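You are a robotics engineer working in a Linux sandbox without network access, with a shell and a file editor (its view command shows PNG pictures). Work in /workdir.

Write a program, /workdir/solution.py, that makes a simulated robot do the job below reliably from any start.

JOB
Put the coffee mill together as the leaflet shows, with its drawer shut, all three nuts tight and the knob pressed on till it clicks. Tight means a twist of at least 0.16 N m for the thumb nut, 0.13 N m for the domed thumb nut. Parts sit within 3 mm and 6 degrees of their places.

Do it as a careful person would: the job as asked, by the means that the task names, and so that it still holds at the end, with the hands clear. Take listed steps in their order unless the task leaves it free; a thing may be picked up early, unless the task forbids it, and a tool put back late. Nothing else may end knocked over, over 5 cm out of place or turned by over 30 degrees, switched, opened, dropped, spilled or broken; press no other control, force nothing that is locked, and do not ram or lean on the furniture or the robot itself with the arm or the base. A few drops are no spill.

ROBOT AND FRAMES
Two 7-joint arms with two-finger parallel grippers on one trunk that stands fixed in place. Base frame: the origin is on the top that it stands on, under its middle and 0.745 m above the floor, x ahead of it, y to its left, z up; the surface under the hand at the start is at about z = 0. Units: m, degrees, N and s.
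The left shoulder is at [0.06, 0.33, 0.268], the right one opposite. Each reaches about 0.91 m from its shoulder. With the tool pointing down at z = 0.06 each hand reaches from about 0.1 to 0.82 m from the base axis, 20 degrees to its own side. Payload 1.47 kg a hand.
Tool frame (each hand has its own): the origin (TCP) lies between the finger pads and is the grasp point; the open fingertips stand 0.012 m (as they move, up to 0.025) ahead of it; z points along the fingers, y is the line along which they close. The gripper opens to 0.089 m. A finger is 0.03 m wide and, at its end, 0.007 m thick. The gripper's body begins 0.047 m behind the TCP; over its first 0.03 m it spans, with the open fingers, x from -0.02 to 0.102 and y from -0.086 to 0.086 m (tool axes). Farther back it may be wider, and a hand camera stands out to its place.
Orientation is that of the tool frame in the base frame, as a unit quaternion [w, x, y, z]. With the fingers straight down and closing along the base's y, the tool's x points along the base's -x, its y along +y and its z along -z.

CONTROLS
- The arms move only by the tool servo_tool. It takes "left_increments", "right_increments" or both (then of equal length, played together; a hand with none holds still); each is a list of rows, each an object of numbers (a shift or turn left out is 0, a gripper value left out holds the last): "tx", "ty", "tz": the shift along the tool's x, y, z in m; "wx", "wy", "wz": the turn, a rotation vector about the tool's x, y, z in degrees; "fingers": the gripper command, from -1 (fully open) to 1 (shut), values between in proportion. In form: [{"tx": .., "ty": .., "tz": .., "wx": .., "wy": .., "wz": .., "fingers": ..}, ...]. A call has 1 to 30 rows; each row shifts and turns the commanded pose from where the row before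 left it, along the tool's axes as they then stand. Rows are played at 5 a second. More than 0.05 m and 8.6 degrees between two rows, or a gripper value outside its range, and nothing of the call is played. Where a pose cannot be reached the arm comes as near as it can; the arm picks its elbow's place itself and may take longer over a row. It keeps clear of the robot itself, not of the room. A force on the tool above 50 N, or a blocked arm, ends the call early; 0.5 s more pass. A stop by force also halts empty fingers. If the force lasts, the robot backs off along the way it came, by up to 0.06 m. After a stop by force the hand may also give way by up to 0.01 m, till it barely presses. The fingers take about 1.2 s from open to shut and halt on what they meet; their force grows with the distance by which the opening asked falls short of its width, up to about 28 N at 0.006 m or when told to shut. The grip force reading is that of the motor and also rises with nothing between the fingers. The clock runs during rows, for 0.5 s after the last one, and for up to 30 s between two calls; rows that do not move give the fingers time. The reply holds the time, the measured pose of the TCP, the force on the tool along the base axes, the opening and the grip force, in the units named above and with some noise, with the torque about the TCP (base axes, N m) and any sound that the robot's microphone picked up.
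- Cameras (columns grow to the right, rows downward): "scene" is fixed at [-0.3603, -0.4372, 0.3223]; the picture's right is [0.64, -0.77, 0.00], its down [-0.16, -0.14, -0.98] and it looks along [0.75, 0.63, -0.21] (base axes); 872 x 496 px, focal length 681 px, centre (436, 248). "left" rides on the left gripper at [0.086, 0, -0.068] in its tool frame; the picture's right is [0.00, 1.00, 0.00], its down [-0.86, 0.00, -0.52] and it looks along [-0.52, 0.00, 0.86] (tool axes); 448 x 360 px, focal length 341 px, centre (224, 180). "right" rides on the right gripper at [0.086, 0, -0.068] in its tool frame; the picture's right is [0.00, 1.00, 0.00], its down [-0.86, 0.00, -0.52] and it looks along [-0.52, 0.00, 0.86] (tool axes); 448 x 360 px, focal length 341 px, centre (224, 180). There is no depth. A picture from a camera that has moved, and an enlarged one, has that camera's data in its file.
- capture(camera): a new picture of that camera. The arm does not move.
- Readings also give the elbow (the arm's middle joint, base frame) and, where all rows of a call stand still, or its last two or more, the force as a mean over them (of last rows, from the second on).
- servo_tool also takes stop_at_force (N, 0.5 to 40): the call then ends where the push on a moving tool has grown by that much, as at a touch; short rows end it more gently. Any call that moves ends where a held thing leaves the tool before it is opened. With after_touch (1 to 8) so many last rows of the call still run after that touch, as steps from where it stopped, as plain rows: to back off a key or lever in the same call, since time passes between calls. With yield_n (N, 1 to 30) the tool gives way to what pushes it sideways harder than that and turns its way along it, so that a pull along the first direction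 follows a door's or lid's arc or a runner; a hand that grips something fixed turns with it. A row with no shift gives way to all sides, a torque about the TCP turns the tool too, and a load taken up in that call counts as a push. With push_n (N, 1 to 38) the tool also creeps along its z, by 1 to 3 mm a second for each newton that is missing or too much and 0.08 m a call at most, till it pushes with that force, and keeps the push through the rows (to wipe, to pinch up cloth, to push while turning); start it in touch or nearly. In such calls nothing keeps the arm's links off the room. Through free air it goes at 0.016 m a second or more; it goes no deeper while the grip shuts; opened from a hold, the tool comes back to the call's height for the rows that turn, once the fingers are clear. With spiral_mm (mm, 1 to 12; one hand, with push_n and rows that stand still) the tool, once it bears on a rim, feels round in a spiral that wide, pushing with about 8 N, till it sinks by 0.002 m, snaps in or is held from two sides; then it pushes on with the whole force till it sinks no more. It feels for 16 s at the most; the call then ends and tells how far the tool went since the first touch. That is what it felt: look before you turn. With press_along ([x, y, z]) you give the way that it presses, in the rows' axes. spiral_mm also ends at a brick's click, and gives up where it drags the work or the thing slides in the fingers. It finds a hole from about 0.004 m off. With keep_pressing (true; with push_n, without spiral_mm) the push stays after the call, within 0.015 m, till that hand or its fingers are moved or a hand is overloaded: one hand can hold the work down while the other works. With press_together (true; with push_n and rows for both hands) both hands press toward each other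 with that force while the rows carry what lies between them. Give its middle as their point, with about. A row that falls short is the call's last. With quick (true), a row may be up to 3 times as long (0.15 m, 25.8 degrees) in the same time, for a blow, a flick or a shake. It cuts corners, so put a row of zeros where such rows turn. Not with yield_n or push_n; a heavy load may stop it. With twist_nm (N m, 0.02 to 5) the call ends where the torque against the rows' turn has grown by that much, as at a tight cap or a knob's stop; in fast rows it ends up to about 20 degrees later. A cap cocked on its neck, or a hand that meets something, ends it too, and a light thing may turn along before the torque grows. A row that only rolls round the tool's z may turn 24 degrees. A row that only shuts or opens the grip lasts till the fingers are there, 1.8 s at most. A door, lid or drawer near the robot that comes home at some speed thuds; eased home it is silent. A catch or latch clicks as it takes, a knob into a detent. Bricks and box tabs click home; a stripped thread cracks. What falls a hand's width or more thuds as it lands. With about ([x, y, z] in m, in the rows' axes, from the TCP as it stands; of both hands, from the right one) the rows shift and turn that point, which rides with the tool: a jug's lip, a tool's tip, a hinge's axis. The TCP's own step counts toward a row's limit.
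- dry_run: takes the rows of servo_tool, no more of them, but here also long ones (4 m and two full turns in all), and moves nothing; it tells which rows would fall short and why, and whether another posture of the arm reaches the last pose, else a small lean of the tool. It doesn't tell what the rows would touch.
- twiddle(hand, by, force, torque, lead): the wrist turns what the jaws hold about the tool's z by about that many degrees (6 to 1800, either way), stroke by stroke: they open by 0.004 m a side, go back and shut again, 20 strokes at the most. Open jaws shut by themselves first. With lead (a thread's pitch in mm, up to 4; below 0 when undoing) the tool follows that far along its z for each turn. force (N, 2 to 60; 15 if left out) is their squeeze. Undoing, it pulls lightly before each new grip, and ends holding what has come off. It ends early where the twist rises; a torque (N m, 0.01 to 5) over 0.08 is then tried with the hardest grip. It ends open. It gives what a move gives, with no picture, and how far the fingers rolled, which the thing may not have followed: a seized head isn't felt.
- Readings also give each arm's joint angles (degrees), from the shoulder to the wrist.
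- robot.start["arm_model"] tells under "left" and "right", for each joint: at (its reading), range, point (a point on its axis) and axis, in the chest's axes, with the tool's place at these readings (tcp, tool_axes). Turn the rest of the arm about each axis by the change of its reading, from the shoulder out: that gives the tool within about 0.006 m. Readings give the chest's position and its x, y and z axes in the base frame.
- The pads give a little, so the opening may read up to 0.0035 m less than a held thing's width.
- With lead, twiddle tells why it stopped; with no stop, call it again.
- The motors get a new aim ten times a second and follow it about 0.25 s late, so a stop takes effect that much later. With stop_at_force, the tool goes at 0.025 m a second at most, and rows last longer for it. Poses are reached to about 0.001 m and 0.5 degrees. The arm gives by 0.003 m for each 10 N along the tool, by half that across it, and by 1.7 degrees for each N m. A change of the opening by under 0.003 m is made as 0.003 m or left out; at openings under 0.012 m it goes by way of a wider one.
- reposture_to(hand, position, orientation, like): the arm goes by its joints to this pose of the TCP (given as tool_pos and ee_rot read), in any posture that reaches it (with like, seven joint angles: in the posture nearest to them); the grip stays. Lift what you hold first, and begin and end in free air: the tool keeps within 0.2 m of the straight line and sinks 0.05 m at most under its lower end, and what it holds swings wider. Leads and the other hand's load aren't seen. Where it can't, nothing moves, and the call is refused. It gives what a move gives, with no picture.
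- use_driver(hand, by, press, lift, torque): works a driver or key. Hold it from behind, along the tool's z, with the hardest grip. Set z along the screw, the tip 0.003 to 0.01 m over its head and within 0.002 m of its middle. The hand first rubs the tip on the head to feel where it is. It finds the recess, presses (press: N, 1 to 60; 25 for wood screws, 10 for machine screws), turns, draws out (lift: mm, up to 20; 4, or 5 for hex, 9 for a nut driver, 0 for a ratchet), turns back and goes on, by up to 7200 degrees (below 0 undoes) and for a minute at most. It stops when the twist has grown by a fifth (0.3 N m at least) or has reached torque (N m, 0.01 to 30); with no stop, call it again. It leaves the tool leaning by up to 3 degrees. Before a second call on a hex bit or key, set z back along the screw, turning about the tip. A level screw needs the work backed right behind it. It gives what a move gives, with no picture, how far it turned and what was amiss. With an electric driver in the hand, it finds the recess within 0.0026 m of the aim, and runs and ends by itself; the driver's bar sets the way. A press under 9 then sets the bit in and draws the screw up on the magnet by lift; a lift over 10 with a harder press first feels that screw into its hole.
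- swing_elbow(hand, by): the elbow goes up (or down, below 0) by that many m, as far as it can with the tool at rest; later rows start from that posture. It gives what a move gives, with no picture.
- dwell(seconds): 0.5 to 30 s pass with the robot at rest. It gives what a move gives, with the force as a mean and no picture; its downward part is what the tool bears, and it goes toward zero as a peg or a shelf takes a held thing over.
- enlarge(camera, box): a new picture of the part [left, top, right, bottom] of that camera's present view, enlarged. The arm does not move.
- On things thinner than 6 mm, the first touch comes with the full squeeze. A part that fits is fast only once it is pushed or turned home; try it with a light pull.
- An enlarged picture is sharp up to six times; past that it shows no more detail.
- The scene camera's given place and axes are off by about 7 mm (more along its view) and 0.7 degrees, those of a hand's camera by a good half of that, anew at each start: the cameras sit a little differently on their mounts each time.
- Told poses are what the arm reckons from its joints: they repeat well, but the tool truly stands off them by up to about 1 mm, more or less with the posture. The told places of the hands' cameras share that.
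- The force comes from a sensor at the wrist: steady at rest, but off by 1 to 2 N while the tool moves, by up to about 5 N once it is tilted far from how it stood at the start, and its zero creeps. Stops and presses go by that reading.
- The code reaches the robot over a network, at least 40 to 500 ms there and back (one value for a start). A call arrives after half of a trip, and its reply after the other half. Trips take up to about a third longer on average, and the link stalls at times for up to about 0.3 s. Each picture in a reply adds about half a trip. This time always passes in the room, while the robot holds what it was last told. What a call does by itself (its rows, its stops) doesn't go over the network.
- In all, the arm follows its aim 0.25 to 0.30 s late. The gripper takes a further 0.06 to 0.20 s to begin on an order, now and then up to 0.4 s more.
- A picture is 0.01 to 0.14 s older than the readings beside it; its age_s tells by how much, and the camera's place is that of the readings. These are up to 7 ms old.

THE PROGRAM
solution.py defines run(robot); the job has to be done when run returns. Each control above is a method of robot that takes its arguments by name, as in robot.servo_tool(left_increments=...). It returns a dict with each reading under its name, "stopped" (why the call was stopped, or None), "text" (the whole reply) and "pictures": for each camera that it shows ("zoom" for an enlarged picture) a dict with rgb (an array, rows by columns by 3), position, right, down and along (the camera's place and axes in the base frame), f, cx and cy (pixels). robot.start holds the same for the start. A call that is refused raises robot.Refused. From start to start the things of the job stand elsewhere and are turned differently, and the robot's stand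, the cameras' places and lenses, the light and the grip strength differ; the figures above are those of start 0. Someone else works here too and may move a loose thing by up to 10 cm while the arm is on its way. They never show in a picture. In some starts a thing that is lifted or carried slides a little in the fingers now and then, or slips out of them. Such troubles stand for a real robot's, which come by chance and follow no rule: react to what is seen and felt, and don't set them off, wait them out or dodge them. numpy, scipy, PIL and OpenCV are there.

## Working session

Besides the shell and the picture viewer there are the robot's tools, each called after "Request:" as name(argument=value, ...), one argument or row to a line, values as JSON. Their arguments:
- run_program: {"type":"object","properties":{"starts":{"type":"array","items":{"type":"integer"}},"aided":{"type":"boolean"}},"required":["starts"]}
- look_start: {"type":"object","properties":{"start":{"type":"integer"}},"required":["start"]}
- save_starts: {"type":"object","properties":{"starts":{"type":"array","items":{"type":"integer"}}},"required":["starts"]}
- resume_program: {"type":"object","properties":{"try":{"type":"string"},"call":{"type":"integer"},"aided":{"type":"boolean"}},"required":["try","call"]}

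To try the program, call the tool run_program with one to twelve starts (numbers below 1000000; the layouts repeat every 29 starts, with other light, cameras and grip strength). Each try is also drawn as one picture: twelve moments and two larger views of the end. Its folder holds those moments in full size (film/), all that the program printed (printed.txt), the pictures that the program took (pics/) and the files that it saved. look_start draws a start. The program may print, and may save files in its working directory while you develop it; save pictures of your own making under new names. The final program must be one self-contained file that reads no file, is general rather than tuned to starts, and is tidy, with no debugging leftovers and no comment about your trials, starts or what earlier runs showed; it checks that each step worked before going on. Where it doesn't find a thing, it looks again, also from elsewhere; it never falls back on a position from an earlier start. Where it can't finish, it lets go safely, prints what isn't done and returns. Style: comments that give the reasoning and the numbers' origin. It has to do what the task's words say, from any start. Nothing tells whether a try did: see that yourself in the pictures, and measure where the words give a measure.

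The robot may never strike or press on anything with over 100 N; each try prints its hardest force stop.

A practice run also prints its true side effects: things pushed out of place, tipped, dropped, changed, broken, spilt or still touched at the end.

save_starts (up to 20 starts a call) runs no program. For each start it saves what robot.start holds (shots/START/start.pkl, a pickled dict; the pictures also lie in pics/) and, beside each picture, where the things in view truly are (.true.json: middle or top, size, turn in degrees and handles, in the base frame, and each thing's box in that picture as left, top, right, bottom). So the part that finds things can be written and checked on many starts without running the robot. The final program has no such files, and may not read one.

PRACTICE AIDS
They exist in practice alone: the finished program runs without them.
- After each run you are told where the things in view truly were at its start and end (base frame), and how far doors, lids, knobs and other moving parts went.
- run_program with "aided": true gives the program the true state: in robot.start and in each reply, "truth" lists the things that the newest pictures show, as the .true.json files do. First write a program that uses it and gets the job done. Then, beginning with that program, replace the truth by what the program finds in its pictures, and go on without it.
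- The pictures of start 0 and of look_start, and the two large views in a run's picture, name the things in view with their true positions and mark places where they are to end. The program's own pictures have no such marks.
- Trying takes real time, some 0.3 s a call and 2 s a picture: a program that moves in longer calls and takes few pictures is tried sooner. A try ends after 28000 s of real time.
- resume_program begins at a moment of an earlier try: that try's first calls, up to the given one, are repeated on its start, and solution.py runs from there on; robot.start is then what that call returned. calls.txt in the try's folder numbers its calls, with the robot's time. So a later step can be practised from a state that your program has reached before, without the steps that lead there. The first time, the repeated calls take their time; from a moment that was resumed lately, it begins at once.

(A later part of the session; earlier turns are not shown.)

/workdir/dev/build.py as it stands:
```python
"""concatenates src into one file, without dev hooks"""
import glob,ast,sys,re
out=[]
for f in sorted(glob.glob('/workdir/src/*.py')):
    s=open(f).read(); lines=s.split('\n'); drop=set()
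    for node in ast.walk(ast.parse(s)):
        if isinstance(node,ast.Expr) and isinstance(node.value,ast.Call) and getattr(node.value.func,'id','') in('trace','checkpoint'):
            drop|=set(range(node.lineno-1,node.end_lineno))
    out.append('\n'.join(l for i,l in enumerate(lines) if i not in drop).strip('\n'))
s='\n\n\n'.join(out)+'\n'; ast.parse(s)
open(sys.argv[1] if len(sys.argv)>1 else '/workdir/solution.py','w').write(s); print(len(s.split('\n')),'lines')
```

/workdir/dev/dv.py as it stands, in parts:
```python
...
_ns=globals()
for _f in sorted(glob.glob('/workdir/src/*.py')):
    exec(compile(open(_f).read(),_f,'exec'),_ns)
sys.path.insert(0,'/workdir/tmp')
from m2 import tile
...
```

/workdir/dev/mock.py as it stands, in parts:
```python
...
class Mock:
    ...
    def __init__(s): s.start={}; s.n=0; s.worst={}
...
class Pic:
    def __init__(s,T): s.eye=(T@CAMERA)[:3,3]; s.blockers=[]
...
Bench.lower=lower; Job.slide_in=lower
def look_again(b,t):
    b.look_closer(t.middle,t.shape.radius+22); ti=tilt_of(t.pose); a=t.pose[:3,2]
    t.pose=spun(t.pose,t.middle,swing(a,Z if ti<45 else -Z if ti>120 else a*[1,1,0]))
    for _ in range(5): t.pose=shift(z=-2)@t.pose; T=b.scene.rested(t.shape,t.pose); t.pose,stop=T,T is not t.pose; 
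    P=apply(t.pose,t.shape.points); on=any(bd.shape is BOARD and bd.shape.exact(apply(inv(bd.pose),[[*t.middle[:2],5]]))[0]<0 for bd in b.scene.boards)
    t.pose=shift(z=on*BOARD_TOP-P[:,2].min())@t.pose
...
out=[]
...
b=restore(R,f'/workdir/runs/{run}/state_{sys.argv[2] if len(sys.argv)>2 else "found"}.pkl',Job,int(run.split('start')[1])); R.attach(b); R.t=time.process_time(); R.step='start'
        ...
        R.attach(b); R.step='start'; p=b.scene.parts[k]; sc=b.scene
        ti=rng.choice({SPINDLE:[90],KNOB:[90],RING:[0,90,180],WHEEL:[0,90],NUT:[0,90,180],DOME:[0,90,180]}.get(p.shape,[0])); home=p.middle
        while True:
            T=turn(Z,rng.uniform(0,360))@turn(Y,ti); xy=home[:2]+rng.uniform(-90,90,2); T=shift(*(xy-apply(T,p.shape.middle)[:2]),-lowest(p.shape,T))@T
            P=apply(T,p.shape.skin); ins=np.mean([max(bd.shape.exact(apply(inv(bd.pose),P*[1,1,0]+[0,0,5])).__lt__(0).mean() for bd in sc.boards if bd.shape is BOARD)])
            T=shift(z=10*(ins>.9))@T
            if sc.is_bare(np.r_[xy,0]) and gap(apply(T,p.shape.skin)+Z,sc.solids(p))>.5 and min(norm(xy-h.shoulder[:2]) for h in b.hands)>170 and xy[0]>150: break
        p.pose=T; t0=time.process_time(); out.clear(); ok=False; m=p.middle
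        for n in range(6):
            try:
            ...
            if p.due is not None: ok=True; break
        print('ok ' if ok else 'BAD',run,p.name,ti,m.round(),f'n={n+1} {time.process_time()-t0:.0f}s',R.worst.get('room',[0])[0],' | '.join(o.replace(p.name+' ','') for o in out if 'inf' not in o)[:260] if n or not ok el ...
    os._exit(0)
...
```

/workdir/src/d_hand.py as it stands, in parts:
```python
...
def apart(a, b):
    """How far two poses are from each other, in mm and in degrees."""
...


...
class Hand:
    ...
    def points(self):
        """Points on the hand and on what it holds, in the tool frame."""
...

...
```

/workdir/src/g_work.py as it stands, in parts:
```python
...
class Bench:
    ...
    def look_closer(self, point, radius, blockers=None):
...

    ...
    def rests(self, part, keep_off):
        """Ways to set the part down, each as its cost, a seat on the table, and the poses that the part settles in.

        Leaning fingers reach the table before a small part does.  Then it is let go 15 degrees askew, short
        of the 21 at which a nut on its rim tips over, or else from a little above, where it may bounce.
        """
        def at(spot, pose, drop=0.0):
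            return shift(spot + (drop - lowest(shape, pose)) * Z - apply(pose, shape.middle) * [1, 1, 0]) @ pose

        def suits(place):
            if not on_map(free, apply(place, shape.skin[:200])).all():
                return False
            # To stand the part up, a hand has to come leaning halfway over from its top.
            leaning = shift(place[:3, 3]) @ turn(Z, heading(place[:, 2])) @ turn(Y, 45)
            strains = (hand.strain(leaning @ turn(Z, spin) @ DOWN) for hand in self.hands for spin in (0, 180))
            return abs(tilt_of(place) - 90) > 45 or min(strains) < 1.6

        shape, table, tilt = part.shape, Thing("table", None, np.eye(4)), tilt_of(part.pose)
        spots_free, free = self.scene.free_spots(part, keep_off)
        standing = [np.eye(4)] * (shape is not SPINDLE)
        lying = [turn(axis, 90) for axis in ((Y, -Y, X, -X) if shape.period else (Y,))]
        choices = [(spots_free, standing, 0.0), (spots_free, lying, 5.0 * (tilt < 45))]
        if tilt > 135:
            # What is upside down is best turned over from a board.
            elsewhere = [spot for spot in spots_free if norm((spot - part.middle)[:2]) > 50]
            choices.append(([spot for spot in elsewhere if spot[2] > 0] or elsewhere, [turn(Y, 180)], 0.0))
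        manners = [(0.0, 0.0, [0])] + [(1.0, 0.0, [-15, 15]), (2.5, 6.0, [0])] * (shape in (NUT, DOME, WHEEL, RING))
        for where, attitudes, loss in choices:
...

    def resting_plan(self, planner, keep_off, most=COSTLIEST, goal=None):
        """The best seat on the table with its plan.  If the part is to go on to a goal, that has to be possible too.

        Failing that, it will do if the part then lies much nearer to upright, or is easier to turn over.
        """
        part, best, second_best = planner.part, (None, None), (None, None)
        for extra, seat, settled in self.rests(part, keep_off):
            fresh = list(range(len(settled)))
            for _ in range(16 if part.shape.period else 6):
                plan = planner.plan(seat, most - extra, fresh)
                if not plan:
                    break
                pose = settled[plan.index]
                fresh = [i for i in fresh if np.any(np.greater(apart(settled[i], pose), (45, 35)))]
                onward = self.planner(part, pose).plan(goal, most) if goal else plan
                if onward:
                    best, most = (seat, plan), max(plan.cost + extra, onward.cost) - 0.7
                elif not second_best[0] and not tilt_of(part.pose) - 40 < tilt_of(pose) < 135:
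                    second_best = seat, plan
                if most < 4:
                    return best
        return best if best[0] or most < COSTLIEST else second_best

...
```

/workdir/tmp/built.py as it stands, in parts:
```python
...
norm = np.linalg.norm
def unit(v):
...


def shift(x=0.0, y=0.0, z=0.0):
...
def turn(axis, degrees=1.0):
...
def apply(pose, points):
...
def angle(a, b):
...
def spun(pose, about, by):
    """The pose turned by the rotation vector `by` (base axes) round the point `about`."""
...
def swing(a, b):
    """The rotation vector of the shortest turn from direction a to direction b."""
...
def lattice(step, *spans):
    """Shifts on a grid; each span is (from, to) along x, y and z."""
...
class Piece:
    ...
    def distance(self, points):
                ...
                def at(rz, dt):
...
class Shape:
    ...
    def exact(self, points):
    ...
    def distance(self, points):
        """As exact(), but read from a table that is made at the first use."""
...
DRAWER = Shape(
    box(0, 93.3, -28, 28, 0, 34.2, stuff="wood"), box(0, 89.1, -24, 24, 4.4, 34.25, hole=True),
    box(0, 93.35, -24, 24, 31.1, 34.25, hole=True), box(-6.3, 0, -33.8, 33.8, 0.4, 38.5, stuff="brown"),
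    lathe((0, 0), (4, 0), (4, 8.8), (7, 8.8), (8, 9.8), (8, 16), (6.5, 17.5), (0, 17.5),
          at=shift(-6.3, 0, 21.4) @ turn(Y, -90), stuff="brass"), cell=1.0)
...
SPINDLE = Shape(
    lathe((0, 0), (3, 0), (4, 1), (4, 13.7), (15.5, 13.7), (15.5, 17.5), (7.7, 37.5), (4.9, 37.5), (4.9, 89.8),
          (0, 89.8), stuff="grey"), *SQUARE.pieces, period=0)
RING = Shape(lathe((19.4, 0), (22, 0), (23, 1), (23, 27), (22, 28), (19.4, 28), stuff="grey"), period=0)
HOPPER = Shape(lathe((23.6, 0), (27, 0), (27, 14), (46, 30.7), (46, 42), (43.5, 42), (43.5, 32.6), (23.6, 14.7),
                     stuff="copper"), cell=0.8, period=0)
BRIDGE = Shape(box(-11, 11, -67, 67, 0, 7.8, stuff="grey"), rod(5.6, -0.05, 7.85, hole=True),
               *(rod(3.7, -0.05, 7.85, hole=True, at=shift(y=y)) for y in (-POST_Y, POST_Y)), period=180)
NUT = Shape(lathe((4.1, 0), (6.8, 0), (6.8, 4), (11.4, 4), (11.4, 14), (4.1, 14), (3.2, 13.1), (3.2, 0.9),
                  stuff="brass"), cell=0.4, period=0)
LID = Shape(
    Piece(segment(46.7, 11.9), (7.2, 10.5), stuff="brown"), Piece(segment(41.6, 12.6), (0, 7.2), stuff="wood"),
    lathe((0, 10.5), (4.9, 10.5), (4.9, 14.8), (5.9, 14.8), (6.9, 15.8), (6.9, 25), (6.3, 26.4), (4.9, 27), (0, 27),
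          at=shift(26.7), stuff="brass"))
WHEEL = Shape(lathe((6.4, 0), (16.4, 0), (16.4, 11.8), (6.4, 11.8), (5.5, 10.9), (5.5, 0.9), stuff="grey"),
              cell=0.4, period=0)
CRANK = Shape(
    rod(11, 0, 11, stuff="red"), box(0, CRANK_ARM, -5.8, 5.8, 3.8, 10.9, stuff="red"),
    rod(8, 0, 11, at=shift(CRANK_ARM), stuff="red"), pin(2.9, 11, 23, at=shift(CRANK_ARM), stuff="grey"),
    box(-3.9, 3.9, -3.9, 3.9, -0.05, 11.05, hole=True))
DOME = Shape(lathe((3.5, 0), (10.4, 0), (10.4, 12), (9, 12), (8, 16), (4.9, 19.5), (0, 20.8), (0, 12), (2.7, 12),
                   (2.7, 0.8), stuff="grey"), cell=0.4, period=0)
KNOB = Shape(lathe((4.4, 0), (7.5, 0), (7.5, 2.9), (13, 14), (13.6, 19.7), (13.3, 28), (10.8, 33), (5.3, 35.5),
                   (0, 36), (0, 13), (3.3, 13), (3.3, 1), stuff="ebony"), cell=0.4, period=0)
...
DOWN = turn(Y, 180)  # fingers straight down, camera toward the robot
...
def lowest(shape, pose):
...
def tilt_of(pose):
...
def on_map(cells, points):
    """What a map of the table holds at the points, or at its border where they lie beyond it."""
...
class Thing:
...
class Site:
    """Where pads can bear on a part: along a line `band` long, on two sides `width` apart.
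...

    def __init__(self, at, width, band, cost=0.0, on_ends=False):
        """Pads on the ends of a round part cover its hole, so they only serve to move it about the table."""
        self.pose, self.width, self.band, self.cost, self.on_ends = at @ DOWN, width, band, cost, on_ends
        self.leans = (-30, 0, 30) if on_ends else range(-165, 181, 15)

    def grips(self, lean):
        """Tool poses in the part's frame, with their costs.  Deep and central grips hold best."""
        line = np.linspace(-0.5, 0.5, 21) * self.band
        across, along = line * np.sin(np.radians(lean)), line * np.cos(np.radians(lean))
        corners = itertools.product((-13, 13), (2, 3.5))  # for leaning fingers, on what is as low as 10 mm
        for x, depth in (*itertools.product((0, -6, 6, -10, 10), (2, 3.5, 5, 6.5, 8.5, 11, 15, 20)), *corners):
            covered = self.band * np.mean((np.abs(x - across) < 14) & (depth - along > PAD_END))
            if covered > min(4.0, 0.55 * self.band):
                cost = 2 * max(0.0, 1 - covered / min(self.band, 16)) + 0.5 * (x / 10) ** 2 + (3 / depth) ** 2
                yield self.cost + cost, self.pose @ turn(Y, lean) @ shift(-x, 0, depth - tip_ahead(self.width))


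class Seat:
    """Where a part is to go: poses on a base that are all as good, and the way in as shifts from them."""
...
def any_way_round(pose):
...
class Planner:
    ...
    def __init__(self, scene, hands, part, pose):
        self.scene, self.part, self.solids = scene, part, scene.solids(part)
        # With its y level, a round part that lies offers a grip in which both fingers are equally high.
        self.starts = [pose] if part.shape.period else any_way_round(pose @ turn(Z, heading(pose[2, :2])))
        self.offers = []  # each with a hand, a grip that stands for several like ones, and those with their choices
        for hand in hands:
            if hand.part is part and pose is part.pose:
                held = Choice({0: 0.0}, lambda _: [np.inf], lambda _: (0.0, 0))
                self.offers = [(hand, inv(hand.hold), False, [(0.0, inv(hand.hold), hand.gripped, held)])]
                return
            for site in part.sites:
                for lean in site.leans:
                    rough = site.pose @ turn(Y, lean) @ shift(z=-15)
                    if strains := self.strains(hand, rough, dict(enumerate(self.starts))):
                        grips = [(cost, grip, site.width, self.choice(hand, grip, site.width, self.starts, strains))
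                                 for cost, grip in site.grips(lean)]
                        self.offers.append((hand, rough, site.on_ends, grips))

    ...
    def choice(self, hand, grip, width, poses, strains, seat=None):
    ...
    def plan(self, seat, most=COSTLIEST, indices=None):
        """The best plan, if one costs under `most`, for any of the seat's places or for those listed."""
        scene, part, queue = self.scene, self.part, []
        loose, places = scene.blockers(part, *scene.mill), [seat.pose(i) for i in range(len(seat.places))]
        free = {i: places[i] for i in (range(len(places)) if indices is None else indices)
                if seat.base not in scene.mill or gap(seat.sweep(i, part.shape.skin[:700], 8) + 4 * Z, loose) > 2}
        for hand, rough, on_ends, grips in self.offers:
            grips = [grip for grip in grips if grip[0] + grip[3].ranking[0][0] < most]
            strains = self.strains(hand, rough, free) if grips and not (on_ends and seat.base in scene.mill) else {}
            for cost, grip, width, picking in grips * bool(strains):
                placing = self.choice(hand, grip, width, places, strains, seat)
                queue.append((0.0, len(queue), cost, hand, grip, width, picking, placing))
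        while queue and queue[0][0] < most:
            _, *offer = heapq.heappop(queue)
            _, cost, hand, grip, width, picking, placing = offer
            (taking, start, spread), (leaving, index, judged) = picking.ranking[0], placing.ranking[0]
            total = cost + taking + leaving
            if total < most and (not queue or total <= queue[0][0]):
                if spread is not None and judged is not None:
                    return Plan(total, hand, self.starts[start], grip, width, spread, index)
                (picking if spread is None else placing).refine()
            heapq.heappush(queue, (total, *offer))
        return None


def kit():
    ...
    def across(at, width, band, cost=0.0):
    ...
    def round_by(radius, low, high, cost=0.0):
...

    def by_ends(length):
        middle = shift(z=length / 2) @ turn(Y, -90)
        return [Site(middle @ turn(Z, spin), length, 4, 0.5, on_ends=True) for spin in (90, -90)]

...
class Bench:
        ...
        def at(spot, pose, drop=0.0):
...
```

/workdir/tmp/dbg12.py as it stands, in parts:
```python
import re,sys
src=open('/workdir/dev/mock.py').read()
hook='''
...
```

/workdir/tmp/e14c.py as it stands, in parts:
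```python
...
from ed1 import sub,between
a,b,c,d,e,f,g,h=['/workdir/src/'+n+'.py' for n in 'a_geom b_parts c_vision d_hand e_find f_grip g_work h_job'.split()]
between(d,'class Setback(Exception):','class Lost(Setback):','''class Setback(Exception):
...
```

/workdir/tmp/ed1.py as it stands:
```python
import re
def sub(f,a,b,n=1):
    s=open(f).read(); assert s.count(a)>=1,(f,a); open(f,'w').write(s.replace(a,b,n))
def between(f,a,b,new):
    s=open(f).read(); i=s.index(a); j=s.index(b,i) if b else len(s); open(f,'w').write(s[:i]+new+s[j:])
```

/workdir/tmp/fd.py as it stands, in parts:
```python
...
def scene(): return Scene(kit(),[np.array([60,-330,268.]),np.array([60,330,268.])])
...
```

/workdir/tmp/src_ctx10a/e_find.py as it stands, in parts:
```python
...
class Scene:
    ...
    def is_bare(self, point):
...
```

```bash
cd /workdir && python3 - <<'EOF'
import sys; sys.path.insert(0,'/workdir/tmp')
from ed1 import sub,between
m='/workdir/dev/mock.py'
between(m,'def look_again(b,t):','    for _ in range(5): t.pose','''_C={}
def settled(shape,d):
    """the downward direction in the part's frame after it has tipped to rest"""
    if shape not in _C:
        P=lattice(1.0,*zip(shape.low,shape.high)); P=P[shape.exact(P)<0]
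        solid=[p for p in shape.pieces if not p.hole]; near=np.argmin([p.distance(P) for p in solid],axis=0)
        w=np.array([3 if p.stuff=='brass' else 1 for p in solid])[near]; com=(P*w[:,None]).sum(0)/w.sum()*[bool(shape.period),0,1]
        _C[shape]=shape.points[ConvexHull(shape.points).vertices]-com
    V=_C[shape]; rng=np.random.default_rng(0)
    for step in np.geomspace(.05,.003,400):
        D=unit(d+step*rng.normal(size=(40,3)))
        if not shape.period:
            r=unit(d*[1,1,0]) if norm(d[:2])>1e-6 else X; D=unit(np.outer(D@r,r)+D*Z)
        D=np.vstack([d,D]); d=D[(D@V.T).max(1).argmin()]
    return d
def tipped(shape,T):
    d=settled(shape,-T[2,:3]); d=-Z if angle(d,-Z)<2 else d
    return spun(T,apply(T,shape.middle),swing(T[:3,:3]@d,-Z))
def look_again(b,t):
    b.look_closer(t.middle,t.shape.radius+22); t.pose=tipped(t.shape,t.pose); out.append(f'rests {tilt_of(t.pose):.0f}')
''')
between(m,"        ti=rng.choice({SPINDLE","            P=apply(T,p.shape.skin); ins=","""        while True:
            A=np.eye(4); A[:3,:3]=Rotation.random(random_state=int(rng.integers(1e9))).as_matrix(); A=tipped(p.shape,A); ti=round(tilt_of(A))
            if ti>20 or rng.random()<.1: break
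        home=p.middle
        while True:
            T=turn(Z,rng.uniform(0,360))@A; xy=home[:2]+rng.uniform(-90,90,2); T=shift(*(xy-apply(T,p.shape.middle)[:2]),-lowest(p.shape,T)+T[2,3]*0)@T
""")
sub(m,"if sc.is_bare(np.r_[xy,0]) and","if on_map(sc.bare,np.r_[xy,0]) and")
sub(m,"for n in range(6):","for n in range(7):")
sub(m,"""' | '.join(o.replace(p.name+' ','') for o in out if 'inf' not in o)[:260] if n or not ok else '')""","""' | '.join(re.sub(r'\\[.*?\\] ?|setting |to seat|tilt ','',o.replace(p.name+' ','')) for o in out if 'inf' not in o)[:230] if n or not ok else '')""")
EOF
cat tmp/q1.py | head -20; (FH=560 FUZZ=1 K='[7,8]' N=8 python3 dev/mock.py 035_start99 > tmp/mk/f1.txt 2>&1 &) ; FH=560 FUZZ=2 K='[10]' N=8 timeout 570 python3 dev/mock.py 035_start99 > tmp/mk/f2.txt 2>&1; sleep 5; cut -c1-300 tmp/mk/f1.txt tmp/mk/f2.txt
```

```text
import sys; sys.path.insert(0,'dev')
from dv import *
import dv
class R:
    start={}; Refused=ValueError
def get(run,st):
    r=R(); r.start={}; return restore(r,f'runs/{run}/state_{st}.pkl',Job,int(run.split('start')[1]))
if __name__=='__main__':
    b=get('026_start4','s4'); w=b.scene.parts[9]; print(w.pose, tilt_of(w.pose)); print(b.spindle.pose)
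    t=time.time(); p=best_plan(b.scene,b.hands,w,b.seat_for(w)); print(p and p.cost,time.time()-t)
    b=get('026_start5','s11'); k=b.knob; print(k.pose,tilt_of(k.pose),lowest(KNOB,k.pose))
    for t in b.scene.parts: print(t.name,t.middle,round(tilt_of(t.pose)))
    t=time.time(); p=best_plan(b.scene,b.hands,k,b.seat_for(k)); print(p and (p.cost,p.hand.name),time.time()-t)
    print([h.pose[:3,3] for h in b.hands], len(hull(30)))
BAD 027_start2 half lid 131 [ 581. -187.   11.] n=7 138s 90 nudge 0.0 0.0 | rests 131 | making room  | plan right 0.9 23 | rests 0 | nudge 0.0 0.0 | rests 131 | making room  | plan left 0.5 0 | rests 0 | nudge 0.1 0.0 | rests 131 | nudge 0.0 0.0 | rests 131 | nudge 0.1 0.0 | rests 131
ok  027_start6 half lid 90 [ 500. -208.   17.] n=2 50s 90 down 90.0 None | plan right 2.6 0 | rests 90 |  5.6 75 | plan left 5.6 15
BAD 028_start21 crank 90 [271. -96.  20.] n=7 19s 90 !!no way was found to handle the crank | !!no way was found to handle the crank | !!no way was found to handle the crank | !!no way was found to handle the crank | !!no way was found to handle the crank | !!no way was found to han
BAD 026_start7 crank 172 [420. -94.  16.] n=7 29s 90 down 90.0 None | plan right 3.9 37 | rests 90 | making room knob  | plan knob right 2.3 30 | rests 84 | !!no way was found to handle the crank | !!no way was found to handle the crank | !!no way was found to handle the crank | !!n
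BAD 025_start7 crank 90 [ 309. -125.   20.] n=7 23s 90 making room knob  | plan knob right 1.8 30 | rests 84 | !!no way was found to handle the crank | !!no way was found to handle the crank | !!no way was found to handle the crank | !!no way was found to handle the crank | !!no way w
BAD 027_start11 crank 90 [275. -51.  20.] n=7 21s 90 nudge 0.0 0.0 | rests 90 | nudge 0.0 0.0 | rests 90 | nudge 0.0 0.0 | rests 90 | nudge 0.3 20.0 | rests 90 | nudge 0.2 20.0 | rests 90 | nudge 0.3 20.0 | rests 90 | nudge 0.2 20.0 | rests 90
BAD 028_start23 crank 90 [ 563. -162.   10.] n=7 20s 90 nudge 0.0 0.0 | rests 90 | nudge 0.0 0.0 | rests 90 | nudge 0.2 20.0 | rests 90 | nudge 0.0 0.0 | rests 90 | nudge 0.2 20.0 | rests 90 | nudge 0.0 0.0 | rests 90 | nudge 0.2 20.0 | rests 90
BAD 027_start13 crank 172 [ 345. -171.   16.] n=7 34s 86 down 90.0 None | plan right 3.7 37 | rests 90 | making room domed nut  | plan domed nut right 2.5 0 | rests 0 | nudge 0.3 20.0 | rests 90 | nudge 0.0 0.0 | rests 90 | nudge 0.2 20.0 | rests 90 | nudge 0.0 0.0 | rests 90 | nudge 0.
BAD 027_start2 crank 90 [288. -79.  20.] n=7 23s 90 nudge 0.0 0.0 | rests 90 | nudge 0.0 0.0 | rests 90 | nudge 0.0 0.0 | rests 90 | nudge 0.0 0.0 | rests 90 | nudge 0.8 28.0 | rests 90 | nudge 0.2 20.0 | rests 90 | nudge 0.0 0.0 | rests 90
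BAD 028_start23 crank 172 [ 534. -124.    6.] n=7 25s 84 down 90.0 None | plan right 4.2 22 | rests 90 | nudge 0.0 0.0 | rests 90 | nudge 0.2 20.0 | rests 90 | nudge 0.0 0.0 | rests 90 | nudge 0.2 20.0 | rests 90 | nudge 0.0 0.0 | rests 90 | nudge 0.2 20.0 | rests 90
```

```bash
cd /workdir && cp -r src tmp/src_ctx14b && cat > tmp/e14d.py <<'EOF'
import sys; sys.path.insert(0,'/workdir/tmp')
from ed1 import sub,between
a,b,c,d,e,f,g,h=['/workdir/src/'+n+'.py' for n in 'a_geom b_parts c_vision d_hand e_find f_grip g_work h_job'.split()]
between(f,'    def __init__(self, at, width, band, cost=0.0, on_ends=False):','    def grips(self, lean):','''    def __init__(self, at, width, band, cost=0.0, table_only=False):
        """A pad on a part's underside would be in the way on the mill, so such a grip only serves on the table."""
        self.pose, self.width, self.band, self.cost, self.table_only = at @ DOWN, width, band, cost, table_only
        self.leans = (-30, 0, 30) if table_only else range(-165, 181, 15)

''')
sub(f,'site.on_ends','site.table_only')
sub(f,'for hand, rough, on_ends, grips','for hand, rough, table_only, grips')
sub(f,'''            strains = self.strains(hand, rough, free) if grips and not (on_ends and seat.base in scene.mill) else {}
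''','''            usable = grips and not (table_only and seat.base in scene.mill)
            strains = self.strains(hand, rough, free) if usable else {}
''')
between(f,'    def by_ends(length):','','''    def by_faces(middle, thickness, band, *bearings):
        """Pads on the top and the underside, with the fingers coming from those bearings."""
        frames = [shift(*middle) @ turn(Z, bearing) @ turn(Y, 90) for bearing in bearings]
        return [Site(at @ turn(Z, spin), thickness, band, 0.5, table_only=True) for at in frames for spin in (90, -90)]

    def by_ends(length):
        return by_faces((0, 0, length / 2), length, 4, 180)

    drawer = [site for x in (20, 30, 45) for site in across(shift(x, 0, 24), 56, 18)]
    drawer += by_faces((40, 26, 17.1), 34.2, 4, 90) + by_faces((40, -26, 17.1), 34.2, 4, -90)
    bridge = across(shift(z=3.9) @ turn(Z, 90), 22, 7.8) + by_faces((0, 0, 3.9), 7.8, 16, 0, 180)
    lid = [Site(at, 13.8, 9) for at in any_way_round(shift(26.7, 0, 20.5))]
    lid += [site for y in (-26, 26) for site in by_faces((18, y, 5.25), 10.5, 10, 180) + by_faces((28, y, 5.25), 10.5, 8, 0)]
    crank = across(shift(29, 0, 7.4), 11.6, 7) + across(shift(55, 0, 7.4), 11.6, 7, 1.0)
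    crank += across(shift(z=5.5), 22, 11, 1.5) + by_faces((40, 0, 7.35), 7.1, 10, 90, -90)
    return [
        Thing("drawer", DRAWER, sites=drawer),
        Thing("spindle", SPINDLE, sites=round_by(4.9, 66, 88) + round_by(4.9, 46, 68, 0.3)),
        Thing("burr ring", RING, sites=round_by(23, 17, 27)),
        # The hopper is wider than the fingers open.  Flat pads on its curved wall stay 5.6 mm apart.
        Thing("hopper", HOPPER, sites=across(shift(0, 43, 38), 5.6, 8) + round_by(27, 0, 13, 1.0)),
        Thing("bridge bar", BRIDGE, sites=bridge),
        *(Thing("thumb nut", NUT, sites=round_by(11.6, 4, 14) + by_ends(14)) for _ in range(2)),
        *(Thing("half lid", LID, sites=lid) for _ in range(2)),
        Thing("notched wheel", WHEEL, sites=round_by(16.6, 0, 11.8) + by_ends(11.8)),
        Thing("crank", CRANK, sites=crank),
        Thing("domed nut", DOME, sites=round_by(10.6, 0, 12) + by_ends(20.8)),
        Thing("knob", KNOB, sites=round_by(13.4, 15, 28) + by_ends(36))]
''')
between(g,'        standing = [np.eye(4)] * (shape is not SPINDLE)','    def resting_plan(','''        # A manner of letting go is its risk, the height of the fall, and the turns by which the part is askew.
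        manners, righting = [(0.0, 0.0, [np.eye(4)])], []
        if shape in (NUT, DOME, WHEEL, RING):
            manners += [(1.0, 0.0, [turn(Y, -15), turn(Y, 15)]), (2.5, 6.0, [np.eye(4)])]
        elif shape.period and tilt > 45:
            long_axis = np.eye(3)[np.argmax(shape.high - shape.low)]
            righting = [(risk, drop, [turn(long_axis, -by), turn(long_axis, by)])
                        for risk, drop, by in ((1.0, 0.0, 35), (1.5, 6.0, 35), (2.0, 0.0, 45), (2.5, 6.0, 45))]
        standing = [np.eye(4)] * (shape is not SPINDLE)
        lying = [turn(axis, 90) for axis in ((Y, -Y, X, -X) if shape.period else (Y,))]
        choices = [(spots_free, standing, 0.0, manners + righting), (spots_free, lying, 5.0 * (tilt < 45), manners)]
        if tilt > 135:
            # What is upside down is best turned over from a board.
            elsewhere = [spot for spot in spots_free if norm((spot - part.middle)[:2]) > 50]
            choices.append(([spot for spot in elsewhere if spot[2] > 0] or elsewhere, [turn(Y, 180)], 0.0, manners))
        for where, attitudes, loss, allowed in choices:
            ways = itertools.product(where, any_way_round(np.eye(4)), attitudes)
            ways = [(spot, spin, pose) for spot, spin, pose in ways if suits(at(spot, spin @ pose))]
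            for risk, drop, skews in allowed:
                places = [at(spot, spin @ skew @ pose, drop) for spot, spin, pose in ways for skew in skews]
                seat = Seat(table, places, [(0, 0, 35), (0, 0, 6)], beyond=0.0 if drop else 4.0)
                yield loss + risk, seat, [at(spot, spin @ pose) for spot, spin, pose in ways for _ in skews]

''')
sub(g,'''        of the 21 at which a nut on its rim tips over, or else from a little above, where it may bounce.
''','''        of the 21 at which a nut on its rim tips over, or else from a little above, where it may bounce.
        A flat part that has fallen on its side is rolled back to 45 degrees or less, from where it tips upright.
''')
EOF
python3 tmp/e14d.py && python3 dev/lint.py x; (FH=560 FUZZ=1 K='[7,8]' N=8 python3 dev/mock.py 035_start99 > tmp/mk/f1.txt 2>&1 &) ; FH=560 FUZZ=2 K='[10]' N=8 timeout 570 python3 dev/mock.py 035_start99 > tmp/mk/f2.txt 2>&1; sleep 5; cut -c1-300 tmp/mk/f1.txt tmp/mk/f2.txt
```

```text
2737 lines
long 1558 125
ok  027_start2 half lid 131 [ 581. -187.   11.] n=2 112s 90 down 90.0 None | plan left 1.8 41 | rests 90 |  4.6 60 | plan left 4.6 30
ok  027_start6 half lid 90 [ 500. -208.   17.] n=2 107s 90 down 35.0 None | plan right 3.6 0 | rests 0 |  0.7 0 | plan right 0.7 0
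ok  027_start11 half lid 131 [522.  -6.  11.] n=2 68s 90 down 90.0 None | plan right 1.8 41 | rests 90 |  4.4 60 | plan left 4.4 30
BAD 027_start11 half lid 131 [522.  -6.  11.] n=7 116s 90 making room  | plan left 0.5 0 | rests 0 | nudge 1.1 28.0 | rests 131 | nudge 1.6 40.0 | rests 131 | nudge 0.0 0.0 | rests 131 | nudge 1.6 40.0 | rests 131 | nudge 0.0 0.0 | rests 131 | nudge 1.6 40.0 | rests 131
Timeout (0:09:20)!
Thread 0x00007fca164c4780 (most recent call first):
  File "/workdir/src/a_geom.py", line 265 in gap
  File "/workdir/src/f_grip.py", line 85 in room_to_grip
  File "/workdir/src/f_grip.py", line 149 in judge
  File "/workdir/src/f_grip.py", line 108 in refine
  File "/workdir/src/f_grip.py", line 180 in plan
  File "/workdir/src/g_work.py", line 568 in resting_plan
  File "/workdir/src/h_job.py", line 166 in make_room
  File "/workdir/src/h_job.py", line 115 in bring
  File "/workdir/dev/mock.py", line 177 in <module>
   SHORT right [ 205.78 -214.73  128.81] [ 37.75 -55.31   0.06 177.     0.06  58.2   97.75] ['pick', 'pick', 'look_sideways', 'move']
ok  028_start21 crank 90 [271. -96.  20.] n=3 49s 90 down 35.0 None | plan right 4.0 2 | rests 0 |  2.7 0 | plan right 2.7 0 | !!the right arm didn't get there (short) |  3.4 30 | plan right 3.4 30
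ok  026_start7 crank 172 [420. -94.  16.] n=3 53s 90 down 90.0 None | plan right 3.9 37 | rests 90 | down 35.0 None | plan left 3.9 2 | rests 0 |  2.3 15 | plan left 2.3 15
ok  025_start7 crank 90 [ 309. -125.   20.] n=2 36s 90 down 35.0 None | plan left 3.9 2 | rests 0 |  2.2 0 | plan left 2.2 0
ok  027_start11 crank 90 [275. -51.  20.] n=2 39s 90 down 35.0 None | plan left 4.0 2 | rests 0 |  2.1 0 | plan left 2.1 0
ok  028_start23 crank 90 [ 563. -162.   10.] n=2 24s 90 down 35.0 None | plan right 4.1 2 | rests 0 |  1.8 0 | plan left 1.8 0
ok  027_start13 crank 172 [ 345. -171.   16.] n=3 55s 90 down 90.0 None | plan right 3.7 37 | rests 90 | down 35.0 None | plan left 3.8 2 | rests 0 |  2.3 0 | plan left 2.3 0
ok  027_start2 crank 90 [288. -79.  20.] n=2 57s 90 down 35.0 None | plan left 4.4 2 | rests 0 |  2.7 0 | plan left 2.7 0
ok  028_start23 crank 172 [ 534. -124.    6.] n=3 37s 84 down 90.0 None | plan right 4.2 22 | rests 90 | down 35.0 None | plan right 4.1 2 | rests 0 |  2.2 0 | plan right 2.2 0
```

```bash
cd /workdir && ls && wc -l src/*.py && ps aux | grep -c mock
```

```text
dev
pics
runs
shots
solution.py
src
start0
tmp
   289 src/a_geom.py
   122 src/b_parts.py
   282 src/c_vision.py
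   282 src/d_hand.py
   368 src/e_find.py
   221 src/f_grip.py
   599 src/g_work.py
   595 src/h_job.py
  2758 total
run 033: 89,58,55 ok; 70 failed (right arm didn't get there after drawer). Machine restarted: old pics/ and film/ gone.
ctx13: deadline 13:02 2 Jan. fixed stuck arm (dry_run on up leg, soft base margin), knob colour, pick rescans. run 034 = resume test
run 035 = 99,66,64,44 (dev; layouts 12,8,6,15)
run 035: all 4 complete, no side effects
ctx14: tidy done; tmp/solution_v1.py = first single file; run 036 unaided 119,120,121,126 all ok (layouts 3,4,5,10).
2
```

```bash
cd /workdir && cat src/f_grip.py
```

```text
# ---------------------------------------------------------------------------------------------
# Choosing a grip that suits both where a part lies and where it is to go.
# ---------------------------------------------------------------------------------------------
class Site:
    """Where pads can bear on a part: along a line `band` long, on two sides `width` apart.

    The pose lies midway, with y across the pads and z along the line, down through the part.
    """

    def __init__(self, at, width, band, cost=0.0, table_only=False):
        """A pad on a part's underside would be in the way on the mill, so such a grip only serves on the table."""
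        self.pose, self.width, self.band, self.cost, self.table_only = at @ DOWN, width, band, cost, table_only
        self.leans = (-30, 0, 30) if table_only else range(-165, 181, 15)

    def grips(self, lean):
        """Tool poses in the part's frame, with their costs.  Deep and central grips hold best."""
        line = np.linspace(-0.5, 0.5, 21) * self.band
        across, along = line * np.sin(np.radians(lean)), line * np.cos(np.radians(lean))
        corners = itertools.product((-13, 13), (2, 3.5))  # for leaning fingers, on what is as low as 10 mm
        for x, depth in (*itertools.product((0, -6, 6, -10, 10), (2, 3.5, 5, 6.5, 8.5, 11, 15, 20)), *corners):
            covered = self.band * np.mean((np.abs(x - across) < 14) & (depth - along > PAD_END))
            if covered > min(4.0, 0.55 * self.band):
                cost = 2 * max(0.0, 1 - covered / min(self.band, 16)) + 0.5 * (x / 10) ** 2 + (3 / depth) ** 2
                yield self.cost + cost, self.pose @ turn(Y, lean) @ shift(-x, 0, depth - tip_ahead(self.width))


class Seat:
    """Where a part is to go: poses on a base that are all as good, and the way in as shifts from them."""

    def __init__(self, base, places, way, rim=0.0, rest=0.0, beyond=4.0, lean=np.eye(4), beside=()):
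        """`rest` is how far above its place the part comes to rest, if it must then be screwed or pressed.

        The hand feels for that up to `beyond` lower.  A part that misses its hole stops `rim` higher.
        On the way, the part is turned by `lean`.  `beside` are other things that the places depend on.
        """
        self.base, self.places, self.way = base, places, [shift(step) for step in np.array(way, float)]
        self.rim, self.rest, self.beyond, self.lean, self.beside = rim, rest, beyond, lean, beside

    def pose(self, index, step=None):
        """The part's pose at that step of the way, or at its end."""
        end = shift(z=self.rest) @ self.places[index]
        return self.base.pose @ (end if step is None else step @ end @ self.lean)

    def sweep(self, index, points, step):
        """Where points (in the part's frame) pass on the way in."""
        way = [self.pose(index, at) for at in (*self.way, None)]
        return np.vstack([apply(p, points) for a, b in zip(way, way[1:]) for p in between(a, b, step)])


def any_way_round(pose):
    return [pose @ turn(Z, spin) for spin in range(0, 360, 15)]


Plan = collections.namedtuple("Plan", "cost hand start grip width spread index")
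COSTLIEST = 16.0  # a plan that is easy in every way costs under 1, and each awkward thing adds some 2 to 4
STAND_OFF = 45.0  # the hand comes in along its fingers from that far back


def feeling_round(shape, widely):
    """The shifts and turns with which a part that bears on a rim is tried.

    With play and chamfers, each try covers about 1 mm round it.  A long part is also turned by as much at its ends.
    """
    for radius, bearings in ((1.2, (0, 180, 90, 270)), (2.2, (45, 225, 135, 315, 0, 180, 90, 270)))[:1 + widely]:
        for bearing in bearings:
            yield radius * turn(Z, bearing)[:3, 0], 0.0
        for sign in (1, -1) if shape.period else ():
            yield np.zeros(3), sign * np.degrees(radius / shape.radius)


def tightness(least):
    """The cost of passing that near to something.  Things are located to about 0.5 mm."""
    return np.inf if least < 1.0 else (max(0.0, 4.5 - least) / 2.5) ** 2


def room_to_grip(tool, width, own, solids):
    """The cost, and how much wider than the part the fingers should be as they come or go."""
    cost = tightness(gap(apply(tool, hull(round(width + 2))), solids, 5))
    if cost == np.inf:
        return np.inf, 0
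    choices = []
    for spread, penalty in ((14, 0.0), (8, 0.4)):
        points = hull(round(min(width + spread, FULL_OPEN)))
        sweep = np.vstack([apply(tool @ shift(z=-back), points) for back in (0, 6, 14, 26, STAND_OFF)])
        choices.append((max(cost, tightness(gap(sweep, solids + own, 5))) + penalty, spread))
        if choices[-1][0] <= cost + 0.4:
            break
    return min(choices)


class Choice:
    """The poses of a part in which one grip could be taken, or let go, the cheapest first.

    Room is costly to work out.  So it is left out at first, then bounded, and then worked out for one pose at a time.
    """

    def __init__(self, strains, bounds, judge):
        self.strains, self.bounds, self.judge = strains, bounds, judge
        self.ranking = [(min(strains.values(), default=np.inf), None, None)]  # cost, index and spread

    def refine(self):
        _, index, _ = self.ranking.pop(0)
        if index is None:
            indices = list(self.strains)
            costs = [self.strains[i] + tightness(least) for i, least in zip(indices, self.bounds(indices))]
            self.ranking = sorted(zip(costs, indices, itertools.repeat(None))) + [(np.inf, np.inf, None)]
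        elif index in self.strains:
            room, spread = self.judge(index)
            bisect.insort(self.ranking, (self.strains.get(index, np.inf) + room, index, spread))


class Planner:
    """Finds the best way to take a part and bring it to a seat without letting go."""

    def __init__(self, scene, hands, part, pose):
        self.scene, self.part, self.solids = scene, part, scene.solids(part)
        # With its y level, a round part that lies offers a grip in which both fingers are equally high.
        self.starts = [pose] if part.shape.period else any_way_round(pose @ turn(Z, heading(pose[2, :2])))
        self.offers = []  # each with a hand, a grip that stands for several like ones, and those with their choices
        for hand in hands:
            if hand.part is part and pose is part.pose:
                held = Choice({0: 0.0}, lambda _: [np.inf], lambda _: (0.0, 0))
                self.offers = [(hand, inv(hand.hold), False, [(0.0, inv(hand.hold), hand.gripped, held)])]
                return
            for site in part.sites:
                for lean in site.leans:
                    rough = site.pose @ turn(Y, lean) @ shift(z=-15)
                    if strains := self.strains(hand, rough, dict(enumerate(self.starts))):
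                        grips = [(cost, grip, site.width, self.choice(hand, grip, site.width, self.starts, strains))
                                 for cost, grip in site.grips(lean)]
                        self.offers.append((hand, rough, site.table_only, grips))

    def strains(self, hand, grip, poses):
        """How awkward the grip is at each of the poses that it can reach."""
        return {i: strain for i, pose in poses.items() if (strain := self.part.awkwardness(hand, pose @ grip)) < np.inf}

    def choice(self, hand, grip, width, poses, strains, seat=None):
        shape, points = self.part.shape, hull(round(width + 2))

        def bounds(indices):
            if not indices or not seat and shape.distance(apply(grip, points)).min() < 0.2:
                return []
            return gap_bounds([poses[i] @ grip for i in indices], sketch(round(width + 2)), self.solids)

        def judge(index):
            tool = poses[index] @ grip
            # A part that is held already can be let go, however near it has slid to the fingers.
            own = [] if hand.part is self.part and len(self.offers) == 1 else [(shape, poses[index])]
            room, spread = room_to_grip(tool, width, own, self.solids)
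            if seat and room < np.inf:
                room = max(room, tightness(gap(seat.sweep(index, apply(grip, points), 12), self.solids, 5)))
            back = tool @ shift(z=-STAND_OFF)
            way = [seat.pose(index, seat.way[i]) @ grip for i in (0, -2)] if seat else [raised(back, CRUISING)]
            if room < np.inf and not all(hand.fits(pose, self.solids) for pose in (tool, back, *way)):
                del strains[index]  # the like grips share this table, and would fail as well
            return room, spread

        return Choice(strains, bounds, judge)

    def plan(self, seat, most=COSTLIEST, indices=None):
        """The best plan, if one costs under `most`, for any of the seat's places or for those listed."""
        scene, part, queue = self.scene, self.part, []
        loose, places = scene.blockers(part, *scene.mill), [seat.pose(i) for i in range(len(seat.places))]
        free = {i: places[i] for i in (range(len(places)) if indices is None else indices)
                if seat.base not in scene.mill or gap(seat.sweep(i, part.shape.skin[:700], 8) + 4 * Z, loose) > 2}
        for hand, rough, table_only, grips in self.offers:
            grips = [grip for grip in grips if grip[0] + grip[3].ranking[0][0] < most]
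            usable = grips and not (table_only and seat.base in scene.mill)
            strains = self.strains(hand, rough, free) if usable else {}
            for cost, grip, width, picking in grips * bool(strains):
                placing = self.choice(hand, grip, width, places, strains, seat)
                queue.append((0.0, len(queue), cost, hand, grip, width, picking, placing))
        while queue and queue[0][0] < most:
            _, *offer = heapq.heappop(queue)
            _, cost, hand, grip, width, picking, placing = offer
            (taking, start, spread), (leaving, index, judged) = picking.ranking[0], placing.ranking[0]
            total = cost + taking + leaving
            if total < most and (not queue or total <= queue[0][0]):
                if spread is not None and judged is not None:
                    return Plan(total, hand, self.starts[start], grip, width, spread, index)
                (picking if spread is None else placing).refine()
            heapq.heappush(queue, (total, *offer))
        return None


def kit():
    """The parts in the leaflet's order, each with the places where it can be gripped."""
    def across(at, width, band, cost=0.0):
        return [Site(at @ turn(Z, spin), width, band, cost) for spin in (0, 180)]

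    def round_by(radius, low, high, cost=0.0):
        return [Site(shift(z=(low + high) / 2), 2 * radius, high - low, cost)]

    def by_faces(middle, thickness, band, *bearings):
        """Pads on the top and the underside, with the fingers coming from those bearings."""
        frames = [shift(*middle) @ turn(Z, bearing) @ turn(Y, 90) for bearing in bearings]
        return [Site(at @ turn(Z, spin), thickness, band, 0.5, table_only=True) for at in frames for spin in (90, -90)]

    def by_ends(length):
        return by_faces((0, 0, length / 2), length, 4, 180)

    drawer = [site for x in (20, 30, 45) for site in across(shift(x, 0, 24), 56, 18)]
    drawer += by_faces((40, 26, 17.1), 34.2, 4, 90) + by_faces((40, -26, 17.1), 34.2, 4, -90)
    bridge = across(shift(z=3.9) @ turn(Z, 90), 22, 7.8) + by_faces((0, 0, 3.9), 7.8, 16, 0, 180)
    lid = [Site(at, 13.8, 9) for at in any_way_round(shift(26.7, 0, 20.5))]
    lid += [site for y in (-26, 26) for site in by_faces((18, y, 5.25), 10.5, 10, 180) + by_faces((28, y, 5.25), 10.5, 8, 0)]
    crank = across(shift(29, 0, 7.4), 11.6, 7) + across(shift(55, 0, 7.4), 11.6, 7, 1.0)
    crank += across(shift(z=5.5), 22, 11, 1.5) + by_faces((40, 0, 7.35), 7.1, 10, 90, -90)
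    return [
        Thing("drawer", DRAWER, sites=drawer),
        Thing("spindle", SPINDLE, sites=round_by(4.9, 66, 88) + round_by(4.9, 46, 68, 0.3)),
        Thing("burr ring", RING, sites=round_by(23, 17, 27)),
        # The hopper is wider than the fingers open.  Flat pads on its curved wall stay 5.6 mm apart.
        Thing("hopper", HOPPER, sites=across(shift(0, 43, 38), 5.6, 8) + round_by(27, 0, 13, 1.0)),
        Thing("bridge bar", BRIDGE, sites=bridge),
        *(Thing("thumb nut", NUT, sites=round_by(11.6, 4, 14) + by_ends(14)) for _ in range(2)),
        *(Thing("half lid", LID, sites=lid) for _ in range(2)),
        Thing("notched wheel", WHEEL, sites=round_by(16.6, 0, 11.8) + by_ends(11.8)),
        Thing("crank", CRANK, sites=crank),
        Thing("domed nut", DOME, sites=round_by(10.6, 0, 12) + by_ends(20.8)),
        Thing("knob", KNOB, sites=round_by(13.4, 15, 28) + by_ends(36))]
```

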